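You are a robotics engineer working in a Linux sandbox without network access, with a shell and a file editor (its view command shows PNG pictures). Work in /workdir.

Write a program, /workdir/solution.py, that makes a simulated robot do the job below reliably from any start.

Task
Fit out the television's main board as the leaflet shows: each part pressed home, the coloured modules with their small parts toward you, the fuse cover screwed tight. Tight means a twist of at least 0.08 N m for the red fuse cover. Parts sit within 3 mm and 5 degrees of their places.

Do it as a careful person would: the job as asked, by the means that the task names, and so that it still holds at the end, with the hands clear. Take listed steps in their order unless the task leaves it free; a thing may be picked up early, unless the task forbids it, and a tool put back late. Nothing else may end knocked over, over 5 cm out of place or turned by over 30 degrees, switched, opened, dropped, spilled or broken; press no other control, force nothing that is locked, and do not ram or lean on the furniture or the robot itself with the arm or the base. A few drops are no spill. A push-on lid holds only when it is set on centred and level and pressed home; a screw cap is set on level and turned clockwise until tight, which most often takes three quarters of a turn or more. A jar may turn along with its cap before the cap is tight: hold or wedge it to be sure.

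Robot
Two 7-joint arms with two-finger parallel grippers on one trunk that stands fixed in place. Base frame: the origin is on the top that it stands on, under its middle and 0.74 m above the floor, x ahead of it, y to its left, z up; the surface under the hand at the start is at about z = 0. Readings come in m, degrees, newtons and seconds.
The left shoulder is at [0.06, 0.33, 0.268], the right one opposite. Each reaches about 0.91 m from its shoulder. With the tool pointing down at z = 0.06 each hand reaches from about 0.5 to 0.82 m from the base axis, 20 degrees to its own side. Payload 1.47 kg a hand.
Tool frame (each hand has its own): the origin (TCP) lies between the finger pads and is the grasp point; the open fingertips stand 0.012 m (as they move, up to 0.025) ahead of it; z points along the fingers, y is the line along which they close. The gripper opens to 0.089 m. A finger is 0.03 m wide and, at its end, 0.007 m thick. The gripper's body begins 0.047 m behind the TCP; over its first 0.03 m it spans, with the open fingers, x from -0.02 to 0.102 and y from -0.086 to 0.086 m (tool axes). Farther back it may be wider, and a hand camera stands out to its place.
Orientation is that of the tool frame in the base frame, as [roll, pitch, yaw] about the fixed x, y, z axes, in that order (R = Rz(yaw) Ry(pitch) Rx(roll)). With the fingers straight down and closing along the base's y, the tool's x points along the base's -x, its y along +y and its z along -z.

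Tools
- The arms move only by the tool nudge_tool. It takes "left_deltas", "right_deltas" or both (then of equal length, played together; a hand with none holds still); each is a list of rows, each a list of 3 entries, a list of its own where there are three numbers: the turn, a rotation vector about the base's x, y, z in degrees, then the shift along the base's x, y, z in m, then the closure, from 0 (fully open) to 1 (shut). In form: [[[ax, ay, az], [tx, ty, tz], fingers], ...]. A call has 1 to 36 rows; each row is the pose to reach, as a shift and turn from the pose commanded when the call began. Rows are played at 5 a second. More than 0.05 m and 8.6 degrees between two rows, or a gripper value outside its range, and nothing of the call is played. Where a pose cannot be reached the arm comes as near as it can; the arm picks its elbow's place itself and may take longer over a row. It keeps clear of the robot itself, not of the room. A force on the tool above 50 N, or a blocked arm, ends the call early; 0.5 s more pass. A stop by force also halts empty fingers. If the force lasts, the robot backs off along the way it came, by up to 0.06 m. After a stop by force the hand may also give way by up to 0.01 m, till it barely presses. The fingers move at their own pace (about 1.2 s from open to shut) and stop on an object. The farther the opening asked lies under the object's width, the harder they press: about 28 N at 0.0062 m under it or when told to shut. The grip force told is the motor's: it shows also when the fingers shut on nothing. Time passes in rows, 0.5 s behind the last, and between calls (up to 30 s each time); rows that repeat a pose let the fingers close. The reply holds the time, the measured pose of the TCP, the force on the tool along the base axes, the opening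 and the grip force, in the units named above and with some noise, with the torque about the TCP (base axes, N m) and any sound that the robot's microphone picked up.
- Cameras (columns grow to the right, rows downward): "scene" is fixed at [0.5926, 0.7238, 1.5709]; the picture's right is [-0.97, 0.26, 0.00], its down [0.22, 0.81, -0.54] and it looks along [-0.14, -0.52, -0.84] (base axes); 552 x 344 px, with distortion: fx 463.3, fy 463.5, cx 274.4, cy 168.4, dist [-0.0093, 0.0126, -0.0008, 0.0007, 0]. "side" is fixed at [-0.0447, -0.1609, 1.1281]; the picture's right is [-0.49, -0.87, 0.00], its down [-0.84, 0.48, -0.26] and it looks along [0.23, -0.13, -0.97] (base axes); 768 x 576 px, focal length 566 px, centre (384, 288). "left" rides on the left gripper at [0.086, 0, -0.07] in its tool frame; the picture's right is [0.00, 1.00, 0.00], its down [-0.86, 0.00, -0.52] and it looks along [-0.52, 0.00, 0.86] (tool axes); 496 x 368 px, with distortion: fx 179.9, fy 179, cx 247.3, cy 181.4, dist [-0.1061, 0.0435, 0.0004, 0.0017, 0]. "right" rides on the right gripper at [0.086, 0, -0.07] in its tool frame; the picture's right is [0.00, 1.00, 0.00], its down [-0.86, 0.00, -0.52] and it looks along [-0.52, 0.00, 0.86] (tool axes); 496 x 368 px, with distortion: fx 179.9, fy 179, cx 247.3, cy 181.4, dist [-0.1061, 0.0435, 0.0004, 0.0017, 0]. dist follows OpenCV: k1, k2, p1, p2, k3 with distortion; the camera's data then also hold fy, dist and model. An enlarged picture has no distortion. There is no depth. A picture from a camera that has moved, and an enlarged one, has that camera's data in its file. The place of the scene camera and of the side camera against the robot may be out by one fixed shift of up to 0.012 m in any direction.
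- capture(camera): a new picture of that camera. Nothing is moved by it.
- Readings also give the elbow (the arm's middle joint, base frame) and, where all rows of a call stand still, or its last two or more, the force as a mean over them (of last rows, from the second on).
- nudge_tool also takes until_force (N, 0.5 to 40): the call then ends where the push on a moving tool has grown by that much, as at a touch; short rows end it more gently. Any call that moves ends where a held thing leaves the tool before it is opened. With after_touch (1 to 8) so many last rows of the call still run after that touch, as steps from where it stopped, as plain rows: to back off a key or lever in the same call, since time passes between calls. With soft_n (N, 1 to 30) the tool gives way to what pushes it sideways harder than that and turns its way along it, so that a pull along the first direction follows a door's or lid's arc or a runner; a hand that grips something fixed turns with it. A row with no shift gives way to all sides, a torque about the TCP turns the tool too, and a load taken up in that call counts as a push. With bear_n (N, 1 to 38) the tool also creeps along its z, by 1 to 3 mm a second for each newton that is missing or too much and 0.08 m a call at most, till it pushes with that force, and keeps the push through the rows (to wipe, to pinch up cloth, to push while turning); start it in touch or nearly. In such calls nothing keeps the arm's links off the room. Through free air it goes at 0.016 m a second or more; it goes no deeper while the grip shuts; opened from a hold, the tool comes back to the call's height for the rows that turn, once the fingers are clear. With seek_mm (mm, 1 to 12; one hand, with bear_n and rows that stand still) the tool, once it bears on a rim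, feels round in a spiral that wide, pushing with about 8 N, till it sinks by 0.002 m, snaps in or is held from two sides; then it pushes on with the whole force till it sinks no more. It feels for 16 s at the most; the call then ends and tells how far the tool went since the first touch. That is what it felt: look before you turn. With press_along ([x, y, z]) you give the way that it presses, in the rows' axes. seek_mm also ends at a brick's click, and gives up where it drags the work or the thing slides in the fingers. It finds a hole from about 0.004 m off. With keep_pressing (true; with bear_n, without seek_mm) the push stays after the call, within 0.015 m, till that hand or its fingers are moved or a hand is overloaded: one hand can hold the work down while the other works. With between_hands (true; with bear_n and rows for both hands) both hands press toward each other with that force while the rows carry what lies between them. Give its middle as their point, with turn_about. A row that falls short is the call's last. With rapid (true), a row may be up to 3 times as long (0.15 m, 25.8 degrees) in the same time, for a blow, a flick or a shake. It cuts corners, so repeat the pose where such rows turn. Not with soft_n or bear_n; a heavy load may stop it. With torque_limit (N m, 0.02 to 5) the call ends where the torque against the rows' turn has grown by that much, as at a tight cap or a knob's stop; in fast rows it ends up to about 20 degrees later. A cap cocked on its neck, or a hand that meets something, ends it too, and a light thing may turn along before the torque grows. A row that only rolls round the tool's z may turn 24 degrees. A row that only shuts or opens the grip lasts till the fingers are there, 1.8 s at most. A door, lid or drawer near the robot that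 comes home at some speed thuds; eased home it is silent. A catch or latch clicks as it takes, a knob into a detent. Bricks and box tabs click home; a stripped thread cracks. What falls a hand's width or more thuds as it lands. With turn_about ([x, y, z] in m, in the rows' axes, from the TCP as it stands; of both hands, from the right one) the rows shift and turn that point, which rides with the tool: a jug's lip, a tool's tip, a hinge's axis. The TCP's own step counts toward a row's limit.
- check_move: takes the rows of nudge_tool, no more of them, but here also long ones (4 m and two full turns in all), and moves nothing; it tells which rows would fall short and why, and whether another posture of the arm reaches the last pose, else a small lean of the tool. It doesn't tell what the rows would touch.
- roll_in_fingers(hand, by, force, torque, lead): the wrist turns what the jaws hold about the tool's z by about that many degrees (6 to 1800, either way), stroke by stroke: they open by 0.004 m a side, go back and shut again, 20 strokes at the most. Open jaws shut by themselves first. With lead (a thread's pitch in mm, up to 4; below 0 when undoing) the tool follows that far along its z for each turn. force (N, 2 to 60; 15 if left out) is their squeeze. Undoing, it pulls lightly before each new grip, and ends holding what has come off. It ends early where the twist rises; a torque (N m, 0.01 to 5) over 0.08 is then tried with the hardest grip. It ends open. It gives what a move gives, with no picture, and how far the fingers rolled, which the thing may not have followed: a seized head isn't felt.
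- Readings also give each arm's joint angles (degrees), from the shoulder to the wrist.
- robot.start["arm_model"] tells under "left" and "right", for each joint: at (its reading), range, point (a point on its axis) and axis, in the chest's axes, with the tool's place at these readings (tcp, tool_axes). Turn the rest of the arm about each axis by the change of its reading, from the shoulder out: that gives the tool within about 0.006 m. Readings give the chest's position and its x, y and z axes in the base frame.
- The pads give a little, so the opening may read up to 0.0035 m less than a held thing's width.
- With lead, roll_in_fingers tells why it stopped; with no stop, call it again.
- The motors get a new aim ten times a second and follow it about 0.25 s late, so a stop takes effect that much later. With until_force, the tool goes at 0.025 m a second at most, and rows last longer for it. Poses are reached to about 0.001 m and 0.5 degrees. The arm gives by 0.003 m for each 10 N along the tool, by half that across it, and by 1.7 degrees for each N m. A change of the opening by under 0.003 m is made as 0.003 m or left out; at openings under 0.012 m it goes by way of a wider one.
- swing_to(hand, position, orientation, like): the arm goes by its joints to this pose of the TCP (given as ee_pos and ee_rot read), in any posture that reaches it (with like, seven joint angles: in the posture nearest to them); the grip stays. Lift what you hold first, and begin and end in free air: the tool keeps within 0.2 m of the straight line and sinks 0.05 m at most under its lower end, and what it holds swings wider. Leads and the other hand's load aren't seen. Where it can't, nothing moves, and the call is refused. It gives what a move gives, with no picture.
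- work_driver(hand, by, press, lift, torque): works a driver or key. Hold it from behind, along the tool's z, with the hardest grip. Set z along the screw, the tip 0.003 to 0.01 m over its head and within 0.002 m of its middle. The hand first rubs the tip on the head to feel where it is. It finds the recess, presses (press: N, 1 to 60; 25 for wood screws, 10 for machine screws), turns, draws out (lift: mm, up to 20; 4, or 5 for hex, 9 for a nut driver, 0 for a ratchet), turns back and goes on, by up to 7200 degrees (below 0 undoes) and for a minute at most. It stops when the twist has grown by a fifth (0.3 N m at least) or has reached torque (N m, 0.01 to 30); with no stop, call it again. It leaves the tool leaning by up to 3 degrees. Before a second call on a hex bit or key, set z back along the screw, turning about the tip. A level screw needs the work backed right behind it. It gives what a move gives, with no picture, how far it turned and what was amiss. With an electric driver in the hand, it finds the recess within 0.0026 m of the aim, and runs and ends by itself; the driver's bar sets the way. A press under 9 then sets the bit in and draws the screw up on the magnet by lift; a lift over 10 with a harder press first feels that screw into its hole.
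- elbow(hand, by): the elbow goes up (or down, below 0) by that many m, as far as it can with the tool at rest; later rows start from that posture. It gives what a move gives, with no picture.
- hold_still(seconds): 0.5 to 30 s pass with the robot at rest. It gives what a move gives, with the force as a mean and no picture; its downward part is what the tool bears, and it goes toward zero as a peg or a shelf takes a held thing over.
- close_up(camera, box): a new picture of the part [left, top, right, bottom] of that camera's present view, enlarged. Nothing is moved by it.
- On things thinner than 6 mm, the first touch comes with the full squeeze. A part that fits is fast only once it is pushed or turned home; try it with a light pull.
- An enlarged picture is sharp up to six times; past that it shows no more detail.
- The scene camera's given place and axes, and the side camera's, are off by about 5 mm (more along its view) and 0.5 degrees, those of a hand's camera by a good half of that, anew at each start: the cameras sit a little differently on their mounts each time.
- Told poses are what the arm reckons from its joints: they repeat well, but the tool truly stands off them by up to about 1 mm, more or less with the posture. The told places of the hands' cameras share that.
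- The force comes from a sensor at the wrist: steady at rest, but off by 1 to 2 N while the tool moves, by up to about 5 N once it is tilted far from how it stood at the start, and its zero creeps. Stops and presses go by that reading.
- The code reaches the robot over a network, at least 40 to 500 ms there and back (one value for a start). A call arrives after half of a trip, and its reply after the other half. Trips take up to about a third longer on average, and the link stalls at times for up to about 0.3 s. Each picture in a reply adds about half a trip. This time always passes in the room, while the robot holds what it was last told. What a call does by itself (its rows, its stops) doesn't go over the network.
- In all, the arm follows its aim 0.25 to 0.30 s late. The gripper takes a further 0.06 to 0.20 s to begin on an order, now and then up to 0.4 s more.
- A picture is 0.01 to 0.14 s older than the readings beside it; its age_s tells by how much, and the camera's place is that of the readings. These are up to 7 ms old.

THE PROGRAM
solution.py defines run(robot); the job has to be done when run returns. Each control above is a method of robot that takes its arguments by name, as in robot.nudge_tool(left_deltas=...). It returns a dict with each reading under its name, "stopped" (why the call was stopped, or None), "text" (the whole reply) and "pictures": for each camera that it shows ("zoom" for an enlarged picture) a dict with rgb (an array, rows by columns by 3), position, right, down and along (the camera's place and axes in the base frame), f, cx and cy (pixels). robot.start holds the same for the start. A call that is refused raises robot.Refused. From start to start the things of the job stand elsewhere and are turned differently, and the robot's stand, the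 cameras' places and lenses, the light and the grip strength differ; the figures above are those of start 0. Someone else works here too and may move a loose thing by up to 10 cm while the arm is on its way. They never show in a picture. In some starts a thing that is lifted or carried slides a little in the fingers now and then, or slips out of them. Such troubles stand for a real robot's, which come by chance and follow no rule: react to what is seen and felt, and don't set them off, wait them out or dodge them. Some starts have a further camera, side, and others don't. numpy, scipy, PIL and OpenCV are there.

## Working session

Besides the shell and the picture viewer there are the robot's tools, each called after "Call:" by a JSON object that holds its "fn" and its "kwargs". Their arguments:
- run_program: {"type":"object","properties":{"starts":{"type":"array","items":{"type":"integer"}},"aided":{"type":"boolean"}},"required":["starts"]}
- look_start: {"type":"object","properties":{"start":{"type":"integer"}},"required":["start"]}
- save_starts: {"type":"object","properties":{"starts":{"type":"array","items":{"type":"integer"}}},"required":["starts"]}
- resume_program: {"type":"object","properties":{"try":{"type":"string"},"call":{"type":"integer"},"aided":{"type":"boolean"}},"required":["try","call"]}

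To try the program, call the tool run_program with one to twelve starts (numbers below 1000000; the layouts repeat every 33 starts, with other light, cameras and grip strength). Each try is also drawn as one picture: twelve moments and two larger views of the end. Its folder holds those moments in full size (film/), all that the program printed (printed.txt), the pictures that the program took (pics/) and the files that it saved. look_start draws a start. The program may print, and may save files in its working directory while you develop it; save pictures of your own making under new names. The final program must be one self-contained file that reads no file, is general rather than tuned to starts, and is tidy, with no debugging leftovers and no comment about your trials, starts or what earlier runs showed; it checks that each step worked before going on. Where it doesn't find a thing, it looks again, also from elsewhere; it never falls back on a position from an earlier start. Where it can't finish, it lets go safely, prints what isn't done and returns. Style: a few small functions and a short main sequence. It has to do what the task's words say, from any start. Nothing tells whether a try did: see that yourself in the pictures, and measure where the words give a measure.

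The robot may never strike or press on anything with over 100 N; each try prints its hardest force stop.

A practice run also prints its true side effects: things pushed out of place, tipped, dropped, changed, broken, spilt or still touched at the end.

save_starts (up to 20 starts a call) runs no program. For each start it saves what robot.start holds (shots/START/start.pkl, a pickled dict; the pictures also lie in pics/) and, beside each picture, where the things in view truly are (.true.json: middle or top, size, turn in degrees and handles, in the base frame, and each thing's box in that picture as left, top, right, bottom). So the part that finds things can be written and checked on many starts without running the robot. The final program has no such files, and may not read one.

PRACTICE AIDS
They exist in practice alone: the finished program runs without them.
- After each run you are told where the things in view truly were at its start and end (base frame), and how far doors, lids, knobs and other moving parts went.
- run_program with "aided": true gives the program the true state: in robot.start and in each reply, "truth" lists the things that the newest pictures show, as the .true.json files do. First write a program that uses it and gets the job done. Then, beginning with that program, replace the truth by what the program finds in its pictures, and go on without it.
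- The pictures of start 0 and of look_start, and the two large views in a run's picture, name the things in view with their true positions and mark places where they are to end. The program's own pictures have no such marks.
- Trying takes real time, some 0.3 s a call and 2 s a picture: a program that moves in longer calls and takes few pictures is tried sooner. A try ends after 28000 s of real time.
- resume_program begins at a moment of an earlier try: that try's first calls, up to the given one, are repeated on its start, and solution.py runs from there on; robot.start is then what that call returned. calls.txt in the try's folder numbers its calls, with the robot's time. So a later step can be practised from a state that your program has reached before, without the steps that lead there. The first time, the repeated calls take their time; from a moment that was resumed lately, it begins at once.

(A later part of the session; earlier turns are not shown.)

```bash
cd /workdir && cat dev/hooks.py dev/s11.py dev/rec.py dev/core.py dev/build.py; ls; ls dev
```

```text
# dev only: logging and recording
import time,os,pickle,traceback,functools,re
np.set_printoptions(precision=1,suppress=True,linewidth=220)
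REPLAY=globals().get('REPLAY')
LOG=open('log.txt' if not REPLAY else '/tmp/replay.log','w'); NOW=[0,0]; TRUTH={}
START=int(os.getcwd().split('start')[-1]) if not REPLAY else REPLAY-132000
def P(*a): print('%4d %5.0f'%tuple(NOW),*a,file=LOG,flush=True)
def S6(A,B,axes=np.eye(3)): s=step_between(A,B); return np.r_[s[:3]@axes*1e3,np.degrees(s[3:]@axes)]
def PS(T,k): return '%s z%s y%s'%(apply(T,k.middle)*1e3,(T[:3,2]*100).round().astype(int),(T[:3,1]*100).round().astype(int))
class Recorder:
    def __init__(s,robot):
        s.r=robot; s.Refused=robot.Refused; s.start=robot.start; s.f=open('rec.pkl','wb') if not REPLAY else None; s.dump(('start',{},s.slim(robot.start,True)))
    def slim(s,r,all=False):
        r=dict(r); r['pictures']={k:{**p,'rgb':cv2.imencode('.png',p['rgb'])[1]} for k,p in r.get('pictures',{}).items() if all or k=='zoom'} if s.f else {}
        return r
    def dump(s,x):
        if s.f: pickle.dump(x,s.f); s.f.flush()
    def __getattr__(s,name):
        def f(**kw):
            try: r=getattr(s.r,name)(**kw)
            except s.Refused as e:
                NOW[0]+=1; s.dump((name,kw,str(e))); P('   REFUSED',name,e); raise
            NOW[0]+=1; NOW[1]=r.get('t',NOW[1]); s.dump((name,kw,s.slim(r)))
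            for t in r.get('truth',[]): TRUTH.setdefault(t['name'],{})[tuple(np.round(t['centre'],2))]=t
            TRUTH['last']=r.get('truth',[])
            h=[l for l in r.get('text','').split('\n') if l.startswith('heard')]
            if r.get('stopped') or h: P('   .',name,str(r.get('stopped'))[:75],h) if h or 'as much as was asked' not in r['stopped'] else 0
            if name=='roll_in_fingers' or 'seek_mm' in kw: P('   text',re.sub(r'\n(left|right|chest|t:)[^\n]*','','\n'+r['text']).replace('\n',' | ')[:700])
            return r
        return f
def near_truth(part):
    ts=[t for t in TRUTH.get('last',[]) if np.linalg.norm(np.array(t['centre'])-part.middle)<.02]
    return ' '.join('T[%s %s %s %s %s]'%(t['name'][:6],(part.middle-t['centre'])*1e3,t['yaw'],t['tilt'],t['foot_top_z']) for t in ts)
def wrap(name,after=None,before=None,owner=None):
    f=getattr(owner,name) if owner else globals()[name]
    def g(*a,**k):
        pre=before(*a,**k) if before else None; t=time.process_time()
        r=f(*a,**k)
        if after:
            m=after(r,pre,*a,**k)
            if m is not None: P(name,'(%.1fs)'%(time.process_time()-t),m)
        return r
    setattr(owner,name,g) if owner else globals().__setitem__(name,g)
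wrap('locate_bench',lambda r,p,c:'%s leaflet %s'%(c.board[:3,3]*1e3,(inverse(c.board)@c.leaflet)[:3,3]*1e3))
wrap('calibrate',lambda r,p,c,a:'%s mount %s board %s'%(a.side,S6(np.eye(4),a.mount),S6(np.eye(4),c.board)))
wrap('survey',lambda r,p,c,*a:'missing %s '%[k.name for k in missing(c)]+'; '.join('%s %s'%(q.kind.name[:6],(q.middle*1e3).round().astype(int)) for q in c.parts if not q.home))
wrap('pinpoint',lambda r,p,k,g,s,tumbled=False:'  %s %s sup %.2f gain %s%s'%(k.name,PS(r[0],k),r[1],judge(k.skin,r[0][None],s)[:,0].round(),' tumbled'*tumbled))
wrap('inspect',lambda r,p,c,q:'%s %s moved %s %s'%(q.kind.name,PS(q.pose,q.kind),(q.middle-p)*1e3,near_truth(q)),lambda c,q:q.middle)
wrap('first_move',lambda m,p,s,T:'%s stopovers %d cost %.1f lean %.0f/%.0f w %.1f open %.0f/%.0f tool %s to %s'%(m.arm.side,m.stopovers,m.cost,lean_of(T@m.grasp.tool),lean_of(m.put.pose@m.grasp.tool),m.grasp.width*1e3,m.take.opening*1e3,m.put.opening*1e3,m.grasp.tool[:3,3]*1e3,m.put.pose[:3,3]*1e3),owner=Planner)
wrap('take',lambda r,p,c,q,m:'refined %s opening %.1f'%(S6(p,q.pose),m.arm.opening*1e3),lambda c,q,m:q.pose)
wrap('check_hold',lambda r,p,c,a:'  sup %.2f change %s'%(r,S6(inverse(p),inverse(a.grasp.tool))),lambda c,a:a.grasp.tool)
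wrap('line_up',lambda r,p,c,a,seat,s:'  socket %s off %s'%(S6(seat@a.grasp.tool,r)[:3],S6(r,a.tcp)))
wrap('lower',lambda r,p,a,d,f,*x,**k:'  %s by %s force %s foot z %.1f %s'%(f,S6(p[0],a.tcp),a.force-p[1],(a.tcp@inverse(a.grasp.tool))[2,3]*1e3,a.heard),lambda a,*x,**k:(a.tcp,a.force))
wrap('let_go',lambda r,p,c,a,*x:'  %s %s'%(PS(p.pose,p.kind),near_truth(p)),lambda c,a,*x:a.part)
_init=Setback.__init__
def _sb(s,m): _init(s,m); P('SETBACK',m)
Setback.__init__=_sb
PLANS=[[(0,'grip'),(1,'grip'),(2,'grip'),(15,'fuse'),(16,'cover')],
       [(0,'tip'),(1,'tip'),(6,'tip'),(8,'tip'),(15,'fuse'),(16,'cover')],
       [(0,'seek0'),(1,'seekx'),(2,'seeky'),(6,'offx'),(7,'offy')],
       [(13,'tip'),(12,'tip')],[(3,'tip'),(17,'tip')],[(4,'grip'),(13,'grip')]]
MODE=[None]
def press(arm,rest,floor,limit):
    rows=[]
    while arm.force[2]-rest[2]<limit and arm.tcp[2,3]>floor:
        arm.play([np.r_[(arm.force-rest)[:2]*0.25*MM,-2*MM,0,0,0]]*3); f=arm.force-rest
        rows.append('%.1f,%.1f,%.1f:%.0f(%.0f,%.0f)%s'%(*((arm.tcp[:3,3]-REF[0])*1e3),f[2],f[0],f[1],' '+arm.heard if arm.heard else ''))
        if 'snap' in arm.heard: break
    P('press',' '.join(rows)); return 'snap' in arm.heard
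REF=[None]
def ease(arm,rest):
    for _ in range(2):
        f=arm.force-rest; arm.play([np.r_[f*[.15,.15,.3]*MM,0,0,0]]*3); P('  ease',f,'->',arm.force-rest,(arm.tcp[:3,3]-REF[0])*1e3)
def insert(cell, arm, put):
    part=arm.part; kind=part.kind; mode=MODE[0]
    cell.travel(arm, put.joints)
    sights = [socket_sight(cell, arm, put.pose)]
    home = line_up(cell, arm, put.pose, sights); REF[0]=home[:3,3]
    off={'seekx':2.5*X,'seeky':2.5*Y,'offx':1.5*X,'offy':2*Y}.get(mode,0*X)*MM
    arm.play([np.r_[off,0,0,0]]*3); rest=arm.force
    lower(arm,arm.tcp[2,3]-home[2,3]+2*MM,2.5,2*MM); arm.play([np.zeros(6)]*2)
    if mode=='cover':
        press(arm,rest,home[2,3],3); arm.part=None
        for i in range(4):
            z=arm.tcp[2,3]; r=arm.call("roll_in_fingers", hand=arm.side, by=1500, force=20, torque=0.14, lead=2); P('rolled',(arm.tcp[2,3]-z)*1e3,arm.opening,arm.force)
            if arm.stopped: break
        arm.part=part; let_go(cell,arm,put.opening,rest[2])
    else:
        if mode.startswith('seek'):
            arm.play([np.zeros(6)]*2,bear_n=10,seek_mm=4,press_along=[0,0,-1]); P('after seek',S6(home,arm.tcp),arm.force-rest)
        snapped=press(arm,rest,home[2,3]-3*MM,8 if mode=='tip' else 12 if mode=='fuse' else 38)
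        ease(arm,rest); let_go(cell,arm,put.opening,arm.force[2])
        if not snapped:
            top=pose(apply(home@inverse(arm.grasp.tool),2*kind.middle)+Z*tip_ahead(0),(turn(Z,np.degrees(np.arctan2(-home[0,1],home[1,1])))@DOWN)[:3,:3]); REF[0]=top[:3,3]
            arm.set_opening(0); arm.feel_way(raised(top,20*MM)); P('   before tips',near_truth(part)); sight_of(cell,arm,part); arm.slide(raised(top,12*MM)); rest=arm.force
            lower(arm,16*MM,2.5,2*MM); arm.play([np.zeros(6)]*2)
            press(arm,rest,top[2,3]-3*MM,42 if mode!='fuse' else 25); ease(arm,rest); cell.rise(arm)
    part.pose,part.home=put.pose,True
    arm.set_opening(WIDEST); sight_of(cell,arm,part); P('RESULT',mode,near_truth(part))
def run(robot):
    cell=Cell(Recorder(robot)); t0=time.time()
    try:
        locate_bench(cell)
        for a in cell.arms: calibrate(cell,a)
        survey(cell,STEPS[0][0],cell.board[:3,3])
        for i,MODE[0] in PLANS[START%6]:
            kind,at=STEPS[i]; P('==== STEP',i,kind.name,MODE)
            try: fit(cell,kind,cell.board@pose(np.r_[at,kind.seat]*MM))
            except Setback as e:
                for a in cell.arms:
                    if a.part: return
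    except Exception: P(traceback.format_exc())
    finally: P('END wall %.0f cpu %.0f'%(time.time()-t0,time.process_time()))
import pickle,cv2,numpy as np,glob
def records(run):
    f=open(glob.glob(f'/workdir/runs/{run}')[0]+'/rec.pkl','rb'); out=[]
    while True:
        try: out.append(pickle.load(f))
        except EOFError: return out
def unslim(r):
    return {**r,'pictures':{k:{**p,'rgb':cv2.imdecode(p['rgb'],1)} for k,p in r['pictures'].items()}}
class Stop(BaseException): pass
class Replay:
    class Refused(Exception): pass
    def __init__(s,run,until=10**9): s.R=records(run); s.start=unslim(s.R[0][2]); s.k=0; s.until=until
    def __getattr__(s,name):
        def f(**kw):
            s.k+=1
            if s.k>=len(s.R) or s.k>s.until or s.R[s.k][0]!=name: raise Stop(s.k)
            r=s.R[s.k][2]
            if isinstance(r,str): raise s.Refused(r)
            return unslim(r)
        return f
def replay(run,until=10**9,patch=None):
    """Runs the try's own program on its replies; returns its globals, with the calls of some functions in CALLS."""
    G={'REPLAY':int(run.split('start')[1])+33*4*1000,'__name__':'sol'}
    import sys,types; m=types.ModuleType('sol'); m.__dict__.update(G); sys.modules['sol']=m; G=m.__dict__
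    exec(compile(open(f'/workdir/runs/{run}/solution.py').read(),'sol','exec'),G)
    if patch: patch(G)
    try: G['run'](Replay(run,until))
    except Stop as e: G['STOPPED']=e
    return G
import glob,json,pickle,sys,time
sys.path.insert(0,'/workdir/dev')
for _f in sorted(glob.glob('/workdir/src/[0-8]*.py')): exec(compile(open(_f).read(),_f,'exec'))
from mont import mont
np.set_printoptions(precision=2,suppress=True,linewidth=200)
def pic(f):
    d=json.load(open(f[:-4]+'.json')); d['rgb']=cv2.imread(f)[...,::-1].copy(); return d
def draw(view,bodies,K=2,others=(),crop=None):
    sight=Sight(view,list(others))
    im=cv2.resize(view.rgb[...,::-1].astype(np.uint8),None,fx=K,fy=K,interpolation=cv2.INTER_CUBIC); allp=[]
    for solids,T in bodies:
        e=Edges(sight,solids,T,1); p,w=e.points,e.weight
        uv=(view.project(apply(T,p))+0.5)*K-0.5; allp+=list(uv)
        for q,ww in zip(uv,w): cv2.circle(im,tuple(int(round(c*16)) for c in q),14,(0,255,0) if ww>.7 else (255,0,255),-1,cv2.LINE_AA,4)
    if crop and allp:
        lo=np.maximum(np.min(allp,0)-crop,0).astype(int); hi=(np.max(allp,0)+crop).astype(int); im=im[lo[1]:hi[1],lo[0]:hi[0]]
    return im
def fit_dims(make,dims,items,sig=3.0,reaches=(2,1,1,0.6),fixed=(),leeway=None,verbose=True):
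    """items: list of [T,views]; make(dims)->solids. Joint fit of dims and each item's pose."""
    keys=[k for k in dims if k not in fixed]; dims=dict(dims); d0=dict(dims); n=len(keys)
    leeway=spread([5,5,0.3],[.1,.1,5]) if leeway is None else leeway; leeway=leeway.diagonal(); T0=[it[0] for it in items]
    for reach in reaches:
        base=make(dims); pert=[make({**dims,k:dims[k]+1e-3}) for k in keys]; rows=[]
        for ii,(T,views) in enumerate(items):
            for v in views:
                eye=apply(inverse(T),v.eye)
                def pts(solids):
                    out=[]
                    for s,b in zip(solids,base):
                        if s.edges.shape!=b.edges.shape: s=b
                        o=s.outline(eye); ob=b.outline(eye)
                        if len(o[0])!=len(ob[0]): o=ob
                        out.append(o[0]+o[1])
                    return np.concatenate(out)
                allp=pts(base); v.sight=getattr(v,'sight',None) or Sight(v,list(getattr(v,'others',()))); e=Edges(v.sight,base,T,reach); p,w=e.points,e.weight
                if len(p)<5: continue
                from scipy.spatial import cKDTree
                idx=cKDTree(allp).query(p)[1]
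                width,pix,nor,where,st=e.width,e.pixels,e.normal,e.where,e.strength
                J=np.zeros((len(p),n+6*len(items)))
                for j in range(n):
                    ch=[i for i,(s,b) in enumerate(zip(pert[j],base)) if s.edges.shape!=b.edges.shape or s.bevel!=b.bevel or not np.array_equal(s.edges,b.edges)]
                    if ch: J[:,j]=((v.project(apply(T,pts([pert[j][i] if i in ch else base[i] for i in range(len(base))])[idx]))-pix)*nor).sum(1)/1e-3
                for j in range(6): J[:,n+6*ii+j]=((v.project(apply(displaced(T,np.eye(6)[j]*1e-6),p))-pix)*nor).sum(1)/1e-6
                rows.append((J,where,st,w,width))
        x=np.zeros(n+6*len(items)); pw=np.r_[np.full(n,sig),np.tile(leeway,len(items))]**-2.
        xp=np.r_[[d0[k]-dims[k] for k in keys],np.concatenate([step_between(it[0],t0) for it,t0 in zip(items,T0)])]
        for narrow in (.6,.5,.4,.35,.3,.3,.3,.3):
            A=np.diag(pw); b=pw*(xp-x); fs=0;tt=0
            for J,where,st,w,width in rows:
                sg=max(.7,narrow*width); miss=where-(J@x)[:,None]; sh=st*np.exp(-.5*(miss/sg)**2); su=sh.sum(1); m=(sh*miss).sum(1)/(su+1e-9); tr=w*su/(su+.15)/(2*sg)**2
                A+=J.T@(J*tr[:,None]); b+=J.T@(m*tr); fs+=w@sh.max(1); tt+=w.sum()
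            x+=np.linalg.solve(A,b)
        for j,k in enumerate(keys): dims[k]+=x[j]
        for ii,it in enumerate(items): it[0]=displaced(it[0],x[n+6*ii:n+6*ii+6])
    sd=np.sqrt(np.diag(np.linalg.inv(A)))
    if verbose: print('support %.2f'%(fs/tt),' '.join('%s=%.2f%s'%(k,dims[k],'?' if sd[j]>0.3 else '') for j,k in enumerate(keys)))
    return dims
def dataset(run):
    d=pickle.load(open(run+'/data.pkl','rb'))
    for v in d['views']: v['pic']['rgb']=cv2.imdecode(v['pic']['rgb'],1)
    return d
import sys,glob
extra=sys.argv[1:]
files=sorted(glob.glob('/workdir/src/[0-8]*.py'))+(extra or glob.glob('/workdir/src/9*.py'))
parts=[open(f).read().rstrip()+'\n' for f in files]
open('/workdir/solution.py','w').write('\n\n'.join(parts))
dev
log.txt
pics
runs
shots
solution.py
src
src_v1
start0
ba.py
ba2.py
boardviews.pkl
build.py
cal13.pkl
cal13.py
caps.py
carve.pkl
carve.py
core.py
cover.log
cover.py
em.py
fit_board.py
fit_board2.py
fit_leaf.py
fit_left.py
fit_palette.py
fit_parts.py
found13.pkl
harvest.py
hooks.py
label0.py
label1.py
label2.py
layouts.png
layouts.py
lib0.py
m.png
m2.png
mont.py
ortho.py
plot_layouts.py
poses13.pkl
rec.py
room.py
s1.py
s10.py
s11.py
s2.py
s3.py
s4.py
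s5.py
s6.py
s7.py
s8.py
s9.py
sights
t1.py
t10.py
t11.py
t12.py
t13.py
t14.py
t15.py
t16.py
t17.py
t18.py
t19.py
t2.py
t20.py
t3.py
t4.py
t5.py
t6.py
t7.py
t8.py
t9.py
tones.pkl
```

```bash
cd /workdir && ls runs | tail -20; for d in runs/016*; do echo $d; grep -E "STEP|lower|press|ease|seek|rolled" $d/log.txt | cut -c1-260 | head -40; done | head -150
```

```text
013_start3
013_start6
013_start8
013_start9
014_start0
014_start1
014_start2
014_start3
015_start10
015_start11
015_start6
015_start7
015_start8
015_start9
016_start12
016_start13
016_start14
016_start15
016_start16
016_start17
runs/016_start12
  50    70 ==== STEP 0 blue module ['grip']
  74   111 lower (0.0s)   2.5 by [ 0.1 -0.5 -4.5 -0.1  0.   0. ] force [ 0.2 -1.  -0.9] foot z 36.4 
  86   125 press 0.5,-0.5,7.3:3(-2,-0) 0.3,-0.3,6.9:5(-2,-0) 0.3,-0.4,6.5:8(-2,1) 0.3,-0.7,6.3:10(-2,2) 0.1,-0.7,5.5:11(-2,1) 0.1,-0.7,5.1:13(-2,2) 0.1,-0.6,5.0:16(-2,3) -0.1,-0.4,5.0:18(-2,3) -0.1,-0.4,4.8:20(-2,3) -0.0,-0.3,4.7:24(-3,4) -0.4,0.8,0.5:19(0,0) 
  87   126   ease [ 0.3  0.2 19.1] -> [ 2.4 -3.8 10.7] [-0.7  0.7  0.5]
  88   128   ease [ 2.4 -3.8 10.7] -> [ 3.5 -5.9  6.1] [-0.7  0.7  0.5]
  93   133 ==== STEP 1 yellow module ['grip']
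 119   175 lower (0.0s)   2.5 by [-0.6  0.  -5.   0.   0.   0. ] force [ 0.  -0.5  0.7] foot z 35.4 
 128   186 press 0.1,-0.0,5.8:5(-2,-2) 0.3,-0.0,5.8:10(-4,-1) 0.0,-0.1,5.8:13(-3,-2) 0.0,0.2,5.3:16(-4,-2) 0.0,0.2,5.3:18(-4,-0) -0.2,0.4,4.4:20(-3,-1) -0.3,0.5,4.3:23(-3,-2) -0.9,-0.0,1.5:21(-2,-0) heard: snap
 129   187   ease [-1.7 -0.5 20.9] -> [4.7 2.4 4.8] [-1.4 -0.2  1.7]
 130   188   ease [4.7 2.4 4.8] -> [3.7 1.6 4.1] [-1.2 -0.1  1.7]
 135   194 ==== STEP 2 red module ['grip']
 162   233 lower (0.0s)   2.5 by [ 0.7 -0.4 -4.3 -0.1  0.   0. ] force [ 0.6 -0.4 -0.2] foot z 36.1 
 169   241 press 0.5,-0.4,6.5:3(-0,0) 0.6,-0.7,6.0:6(-1,2) 0.2,-0.6,5.2:8(-1,1) 0.2,-0.7,4.7:10(-2,2) 0.2,-0.5,4.7:14(-3,3) -0.1,-0.2,1.1:10(-1,1) heard: snap
 170   242   ease [-1.1  0.6 10.5] -> [ 1.5 -0.9  4.1] [-0.3 -0.2  1.1]
 171   244   ease [ 1.5 -0.9  4.1] -> [ 1.7 -2.4  2.3] [-0.3 -0.1  1.1]
 176   248 ==== STEP 15 fuse ['fuse']
 203   290 lower (0.0s)   2.5 by [ 0.3  0.4 -4.8  0.   0.   0. ] force [-0.2  0.   0.1] foot z 46.8 
 215   304 press 0.1,0.7,17.5:6(-2,-0) 0.3,0.7,17.4:10(-3,0) -1.0,0.4,11.8:-0(0,0) -1.3,0.5,9.4:-0(0,0) -1.4,0.6,7.6:-0(-0,-0) -1.2,0.7,5.4:-0(0,-0) -1.2,0.4,3.3:0(0,0) -1.1,0.5,1.0:0(0,-0) -0.8,0.5,0.6:3(-1,-0) -0.6,0.5,0.6:8(-1,0) -0.3,0.7,0.7:14(-4,-1)
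 216   305   ease [-4.1 -0.7 14.3] -> [ 2.5 -0.5  2.5] [-1.4  0.4  0.7]
 217   306   ease [ 2.5 -0.5  2.5] -> [1.5 0.1 0.4] [-1.6  0.2  0.7]
 225   317 lower (0.0s)   2.5 by [  0.2   0.  -11.4   0.    0.    0. ] force [0.4 0.  0.5] foot z 38.6 
 232   325 press 1.8,0.7,1.1:5(-0,-0) 2.5,0.5,1.0:10(-1,-0) 2.6,1.0,0.9:15(-2,-1) 2.7,1.2,0.9:20(-4,-2) 2.7,1.1,0.8:25(-4,-2) 2.8,0.9,0.8:30(-4,-1)
 233   326   ease [-4.1 -1.1 29.6] -> [2.1 0.7 5.7] [-0.4 -0.4  1.1]
 234   328   ease [2.1 0.7 5.7] -> [1.1 0.3 2.3] [-1.6 -1.3  1.1]
 237   331 ==== STEP 16 fuse cover ['cover']
 263   375 lower (0.0s)   2.5 by [  0.6  -0.1 -18.5  -0.2   0.1   0.5] force [-0.3 -0.2  1. ] foot z 47.0 
 265   377 press 0.5,-0.2,5.2:6(-2,-2)
 266   450    text  | fingers rolled: 1079.0 | strokes: 8 | stopped: the twist at the wrist rose to the torque asked for
 266   450 rolled -8.2 0.0344 [-0.1 -0.8  0.4]
runs/016_start13
  48    65 ==== STEP 0 blue module ['tip']
  72   106 lower (0.0s)   2.5 by [-0.5 -0.1 -2.2  0.   0.   0. ] force [-0.1 -0.1 -0.2] foot z 38.5 
  77   112 press 0.1,-0.6,7.7:2(-0,-0) 0.2,-0.7,7.5:4(-1,0) 0.3,-0.7,6.5:7(-2,2) 0.1,-0.6,6.4:10(-2,1)
  78   113   ease [-1.9  1.1  9.9] -> [ 0.1 -0.5  3.4] [ 0.  -0.4  6.4]
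  79   114   ease [ 0.1 -0.5  3.4] -> [ 1.8 -1.9  1.6] [-0.2 -0.3  6.4]
  87   123 lower (0.0s)   2.5 by [ 0.1 -0.7 -6.  -0.1 -0.1  0. ] force [ 0.2 -0.3  1.5] foot z 50.3 
 100   138 press 0.6,-1.2,6.0:3(0,-0) 0.5,-1.9,5.8:5(0,-1) 1.2,-2.8,5.3:7(0,-1) 2.1,-3.7,4.8:10(-0,-0) 2.4,-3.6,4.8:12(-0,-0) 3.6,-2.9,4.2:16(-1,2) 3.7,-2.8,3.8:18(-0,2) 4.3,-2.9,3.6:20(0,2) 4.7,-2.8,3.6:23(0,2) 6.4,-2.7,3.1:26(1,2) 7.2,-2.8,3.3:28(1,2) 6.2,-2
 101   140   ease [-0.9  1.4 27.6] -> [-0.6 -3.  13.1] [ 2.  -2.5 -0.5]
 102   141   ease [-0.6 -3.  13.1] -> [ 0.4 -3.9  6.6] [ 0.8 -2.3 -0.2]
 105   144 ==== STEP 1 yellow module ['tip']
 135   191 lower (0.0s)   2.5 by [ 0.  -0.5 -4.8  0.   0.   0. ] force [-0.2 -0.5  0.1] foot z 36.6 
 139   196 press 0.2,-0.9,6.3:4(-1,0) 0.2,-1.0,5.6:6(-2,1) -0.0,-0.8,5.3:9(-2,0)
 140   197   ease [-1.7  0.   8.6] -> [-0.2 -0.7  4.1] [-0.2 -0.8  5.3]
 141   198   ease [-0.2 -0.7  4.1] -> [ 1.8 -2.3  2.1] [-0.5 -0.8  5.3]
 149   208 lower (0.0s)   2.5 by [  0.5   0.  -16.    0.    0.    0. ] force [ 0.  -0.1  0.2] foot z 36.9 
 150   209 press 
 151   210   ease [-0.1  0.   0.4] -> [0.  0.  0.2] [ 0.4 -0.2 -3.4]
 152   211   ease [0.  0.  0.2] -> [-0.1 -0.2  0.3] [ 0.4 -0.2 -3.4]
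 155   215 ==== STEP 6 white module ['tip']
 179   255 lower (0.0s)   2.5 by [-0.1  0.2 -7.6  0.   0.   0. ] force [-0.4  0.   0.6] foot z 33.1 
 182   259 press 0.3,0.3,3.5:6(-2,2) 0.4,0.4,3.4:10(-2,3)
 183   260   ease [-2.1  2.7 10.4] -> [ 1.1 -1.3  2.8] [0.  0.6 3.4]
 184   261   ease [ 1.1 -1.3  2.8] -> [-0.4  0.2  0.9] [-0.4  0.9  3.5]
 192   271 lower (0.0s)   2.5 by [  0.3   0.2 -17.1   0.    0.    0. ] force [0.1 0.2 0.1] foot z 37.5 
 193   272 press 
 194   273   ease [-0.2  0.3  0.1] -> [0.  0.2 0.2] [ 0.2  0.1 -4.1]
 195   274   ease [0.  0.2 0.2] -> [-0.2  0.   0. ] [ 0.2  0.1 -4.1]
 198   278 ==== STEP 8 shield can ['tip']
 222   318 lower (0.0s)   2.5 by [ -0.4   0.6 -35.2   0.1  -0.    0. ] force [0.1 0.3 0.9] foot z 47.3 
 225   322 press 0.5,-0.1,17.8:5(-1,-0) 0.7,-1.0,17.6:10(-2,2)
 226   323   ease [-2.   1.8 10. ] -> [-0.4  0.2  3.4] [-0.2  0.2 17.7]
 227   324   ease [-0.4  0.2  3.4] -> [0.  0.3 0.7] [-0.2  0.3 17.7]
 235   333 lower (0.0s)   2.5 by [  0.5  -0.2 -15.5   0.   -0.1   0. ] force [-0.2  0.   0.2] foot z 48.2 
 236   334 press 
 237   336   ease [-0.2  0.   0.2] -> [-0.3  0.1  0.1] [ 0.3  0.1 -4.3]
 238   337   ease [-0.3  0.1  0.1] -> [-0.2  0.   0.4] [ 0.3  0.1 -4.3]
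 241   340 ==== STEP 15 fuse ['fuse']
 268   385 lower (0.0s)   2.5 by [ -0.7  -0.3 -24.1   0.5  -0.    0.1] force [ 0.1 -0.2  0. ] foot z 27.4 
 270   387 press -0.3,0.5,-3.4:0(0,-0)
 271   388   ease [ 0.2 -0.2  0. ] -> [ 0.2 -0.1  0.1] [-0.3  0.5 -3.4]
runs/016_start14
  64    98 ==== STEP 0 blue module ['seek0']
  88   141 lower (0.0s)   2.5 by [ 0.4  0.  -2.4 -0.  -0.1 -0. ] force [ 0.3 -0.2  0.4] foot z 37.6 
  90   159 after seek [-1.5 -0.4  4.4  0.  -1.1  0.6] [4.5 5.5 6.6]
  94   165 press -1.3,-0.1,4.4:10(2,4) -1.2,0.1,4.4:13(1,4) -1.3,-0.1,4.3:16(-0,4) -1.0,0.3,0.8:14(0,3) heard: snap
  95   166   ease [ 0.5  2.8 13.5] -> [ 3.2 -0.8  6.1] [-1.2  0.4  0.8]
  96   167   ease [ 3.2 -0.8  6.1] -> [ 4.9 -2.6  2.1] [-1.3  0.5  0.8]
 101   173 RESULT seek0 T[blue p [ 1.6  1.2 -0.7] -90.0 2 [0.029, 0.079]]
 101   173 ==== STEP 1 yellow module ['seekx']
 130   227 lower (0.0s)   2.5 by [ 0.3 -0.3 -4.6  0.   0.   0. ] force [-0.1  0.1  1. ] foot z 35.7 
 132   246 after seek [-0.2  1.6  3.2 -0.1  0.1 -0.5] [2.3 2.  6.8]
 139   255 press 0.1,1.6,3.2:11(-1,2) 0.1,1.6,3.1:14(-1,3) 0.2,1.8,3.0:17(-2,3) 0.3,2.6,2.2:19(-2,3) 0.1,2.7,2.1:22(-2,2) 0.3,2.8,2.0:26(-3,3) 0.2,3.2,-1.9:20(0,1) heard: snap
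 140   256   ease [ 0.3  0.6 19.9] -> [ 5.3 -3.3  7.9] [-0.1  3.2 -1.9]
 141   258   ease [ 5.3 -3.3  7.9] -> [ 6.2 -4.8  2.1] [-0.1  3.2 -1.9]
 146   264 RESULT seekx T[yellow [ 0.8  1.4 -0.7] -91.0 1 [0.029, 0.079]]
 146   264 ==== STEP 2 red module ['seeky']
 170   304 lower (0.0s)   2.5 by [ 0.   0.2 -4.5  0.   0.   0. ] force [-0.3  0.1  1. ] foot z 36.5 
 172   323 after seek [-2.6 -0.2  4.1 -1.  -0.3 -0.4] [ 1.4 -1.9 14.6]
 175   327 press -2.5,-0.4,3.3:18(1,0) -1.2,-0.5,3.4:21(-0,0) -1.2,-0.7,-0.3:17(1,-1) heard: snap
 176   328   ease [ 1.  -1.  16.9] -> [ 5.4 -4.9  4.8] [-1.5 -0.7 -0.3]
 177   330   ease [ 5.4 -4.9  4.8] -> [ 5.7 -3.5  0.8] [-1.5 -0.7 -0.3]
 182   336 RESULT seeky T[red pl [ 2.   1.5 -0.6] -91.0 2 [0.029, 0.078]]
 182   336 ==== STEP 6 white module ['offx']
 206   379 lower (0.0s)   2.5 by [-0.7 -0.3 -4.  -0.1  0.1  0. ] force [-0.4 -0.1 -1.4] foot z 36.2 
 213   388 press 1.3,-0.5,6.9:3(-1,-2) 1.5,-0.6,6.9:8(-3,0) 1.3,-0.4,6.5:12(-3,2) 1.1,0.0,6.1:16(-3,3) 1.2,0.2,5.8:19(-4,3) 0.6,0.4,2.7:14(-1,1) heard: snap
 214   389   ease [-0.6  1.  14.4] -> [ 3.1 -4.   2.4] [-0.   0.5  2.5]
 215   391   ease [ 3.1 -4.   2.4] -> [ 2.  -1.7  3.3] [0.2 0.5 2.5]
 220   396 ==== STEP 7 green module ['offy']
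 246   439 lower (0.0s)   2.5 by [-0.3  0.  -2.9  0.   0.   0. ] force [-0.3  0.4  0.9] foot z 37.2 
 257   453 press -0.2,2.0,8.0:5(-2,0) 0.3,1.7,8.0:10(-2,0) 0.5,1.5,7.9:15(-4,1) 0.0,1.4,7.9:19(-2,1) 0.2,1.3,7.8:24(-4,1) 0.2,1.1,7.5:28(-5,1) -0.5,0.6,6.9:29(-3,1) -0.6,0.5,6.7:33(-3,-0) -1.0,-0.3,6.5:37(-3,-1) -1.0,-0.6,6.4:40(-4,0)
 258   455   ease [-4.1  0.4 40.3] -> [ 5.5 -1.7  9.8] [-3.5  1.   6.6]
 259   456   ease [ 5.5 -1.7  9.8] -> [ 4.2 -1.8  5.9] [-3.3  1.1  6.7]
 267   466 lower (0.0s)   2.5 by [ 0.6  0.3 -5.6  0.   0.   0. ] force [-0.6  0.6 -0.5] foot z 48.6 
 272   473 press -0.3,0.9,5.1:2(-0,0) 0.6,1.1,5.4:8(-1,1) 1.6,1.1,5.0:12(-1,2) 0.6,3.4,1.6:10(-0,4) heard: snap
 273   474   ease [-0.3  4.2  9.5] -> [-0.2  1.5  2.9] [-0.2  2.3  1.8]
 274   476   ease [-0.2  1.5  2.9] -> [-0.6  0.1  0.1] [-1.3  2.7  2.1]
runs/016_start15
  49    71 ==== STEP 13 relay ['tip']
  75   126 lower (0.0s)   2.5 by [ 0.2 -0.5 -3.3  0.   0.   0. ] force [ 0.2 -0.2  0.7] foot z 1.0 
 107   181 lower (0.0s)   2.5 by [ 0.3 -0.2 -4.5  0.   0.   0. ] force [ 0.   0.1 -1.1] foot z 35.5 
 112   187 press 0.1,-0.7,6.2:3(0,-3) 0.2,-0.9,5.3:4(-0,-4) 0.1,-1.0,5.1:6(-0,-3) 0.1,-1.2,4.3:9(-1,-3)
 113   188   ease [-0.6 -2.6  9. ] -> [1.1 0.8 3.2] [ 0.  -1.4  4.3]
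 114   190   ease [1.1 0.8 3.2] -> [0.2 2.2 2.6] [ 0.1 -1.5  4.3]
 122   200 lower (0.0s)   2.5 by [ 0.5 -0.3 -7.1  0.   0.   0. ] force [0.2 0.3 0.3] foot z 51.1 
 129   209 press 0.5,0.3,5.0:4(-0,-1) 0.3,0.5,4.9:8(0,-2) 0.6,0.2,4.1:11(-0,-3) 0.9,-0.7,3.3:14(-1,-4) 0.6,-0.9,2.1:14(-0,-3) 0.5,-1.1,0.6:14(-1,-2) heard: snap
 130   211   ease [-0.7 -2.  13.6] -> [0.  1.2 6.3] [ 0.3 -1.4  0.5]
 131   212   ease [0.  1.2 6.3] -> [0.7 1.  3. ] [-0.  -1.6  0.7]
 134   215 ==== STEP 12 tuner ['tip']
 165   267 lower (0.0s)   2.5 by [ 0.   0.  -3.8  0.   0.   0. ] force [-0.1 -0.1  0.5] foot z 37.0 
 168   271 press -0.1,-0.3,7.3:3(-2,-0) 0.1,-0.8,6.3:8(-3,1)
 169   272   ease [-2.7  0.6  8. ] -> [-0.8  0.2  1.1] [-0.1 -0.7  6.4]
 170   273   ease [-0.8  0.2  1.1] -> [-0.9  0.2  1.1] [-0.1 -0.7  6.4]
 178   283 lower (0.0s)   2.5 by [ 0.9 -0.4 -4.6  0.   0.   0. ] force [0.2 0.1 0.6] foot z 49.7 
 187   295 press 1.0,-1.2,7.2:5(-0,1) 1.1,-0.8,7.0:9(-1,2) 1.0,-0.7,6.8:14(-2,4) 0.6,0.1,6.2:17(-3,5) 0.3,1.6,5.0:18(-3,5) -0.1,2.5,4.6:22(-2,6) -0.1,3.3,3.9:24(-3,5) -0.2,3.9,0.4:20(-1,2) heard: snap
 188   296   ease [-1.2  2.2 19.8] -> [ 3.2 -2.2  5.9] [-1.1  4.   0.5]
 189   297   ease [ 3.2 -2.2  5.9] -> [ 1.7 -1.   3.2] [-2.2  4.9  0.5]
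runs/016_start16
  48    72 ==== STEP 3 flyback transformer ['tip']
  69   121 lower (0.0s)   2.5 by [ 0.7 -0.2 -4.6 -0.1 -0.  -0.1] force [ 0.2 -0.3  1.8] foot z 0.6 
  97   168 lower (0.0s)   2.5 by [ 0.7  0.3 -2.5  0.3 -0.2  0. ] force [1.9 1.  0.6] foot z 38.3 
 101   174 press 1.2,-0.0,7.8:4(1,-0) 1.2,0.2,7.2:7(-0,-1) 1.2,0.2,6.5:9(-0,-1)
 102   175   ease [-0.3 -1.1  9.2] -> [2.7 1.1 3.5] [1.1 0.1 6.5]
 103   176   ease [2.7 1.1 3.5] -> [1.6 0.8 1.8] [1.2 0.1 6.6]
 111   187 lower (0.0s)   2.5 by [ 0.4  0.3 -6.2  0.1  0.  -0.1] force [ 0.2 -0.4  0.6] foot z 74.9 
 128   211 press 0.9,-0.0,5.4:3(-0,-0) 1.6,0.6,5.5:6(-0,-1) 2.3,0.5,5.5:9(-0,-0) 2.7,1.3,5.0:12(0,-0) 3.6,1.4,4.8:15(-0,-0) 4.1,1.6,4.6:16(0,-0) 4.9,2.0,4.4:19(0,-0) 5.7,2.5,3.2:20(1,0) 6.4,3.3,3.0:23(1,0) 8.3,3.5,2.2:24(2,0) 9.3,4.4,1.9:27(2,1) 10.3,5.1,1.7:3
 129   213   ease [-2.7 -2.8 43.6] -> [-0.5 -0.6 21.6] [5.3 1.8 0.9]
 130   214   ease [-0.5 -0.6 21.6] -> [ 0.1 -0.5 12. ] [3.  0.2 0.4]
 133   217 ==== STEP 17 power transformer ['tip']
 161   279 lower (0.0s)   2.5 by [ 0.   0.3 -3.2  0.1  0.  -0. ] force [-0.6  0.1 -0.1] foot z 1.1 
runs/016_start17
  48    73 ==== STEP 4 heat sink ['grip']
  55    88 ==== STEP 13 relay ['grip']
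  75   135 lower (0.0s)   2.5 by [ 0.2 -0.8 -3.6 -0.   0.1  0. ] force [-0.2  0.1  0.4] foot z 10.5 
```

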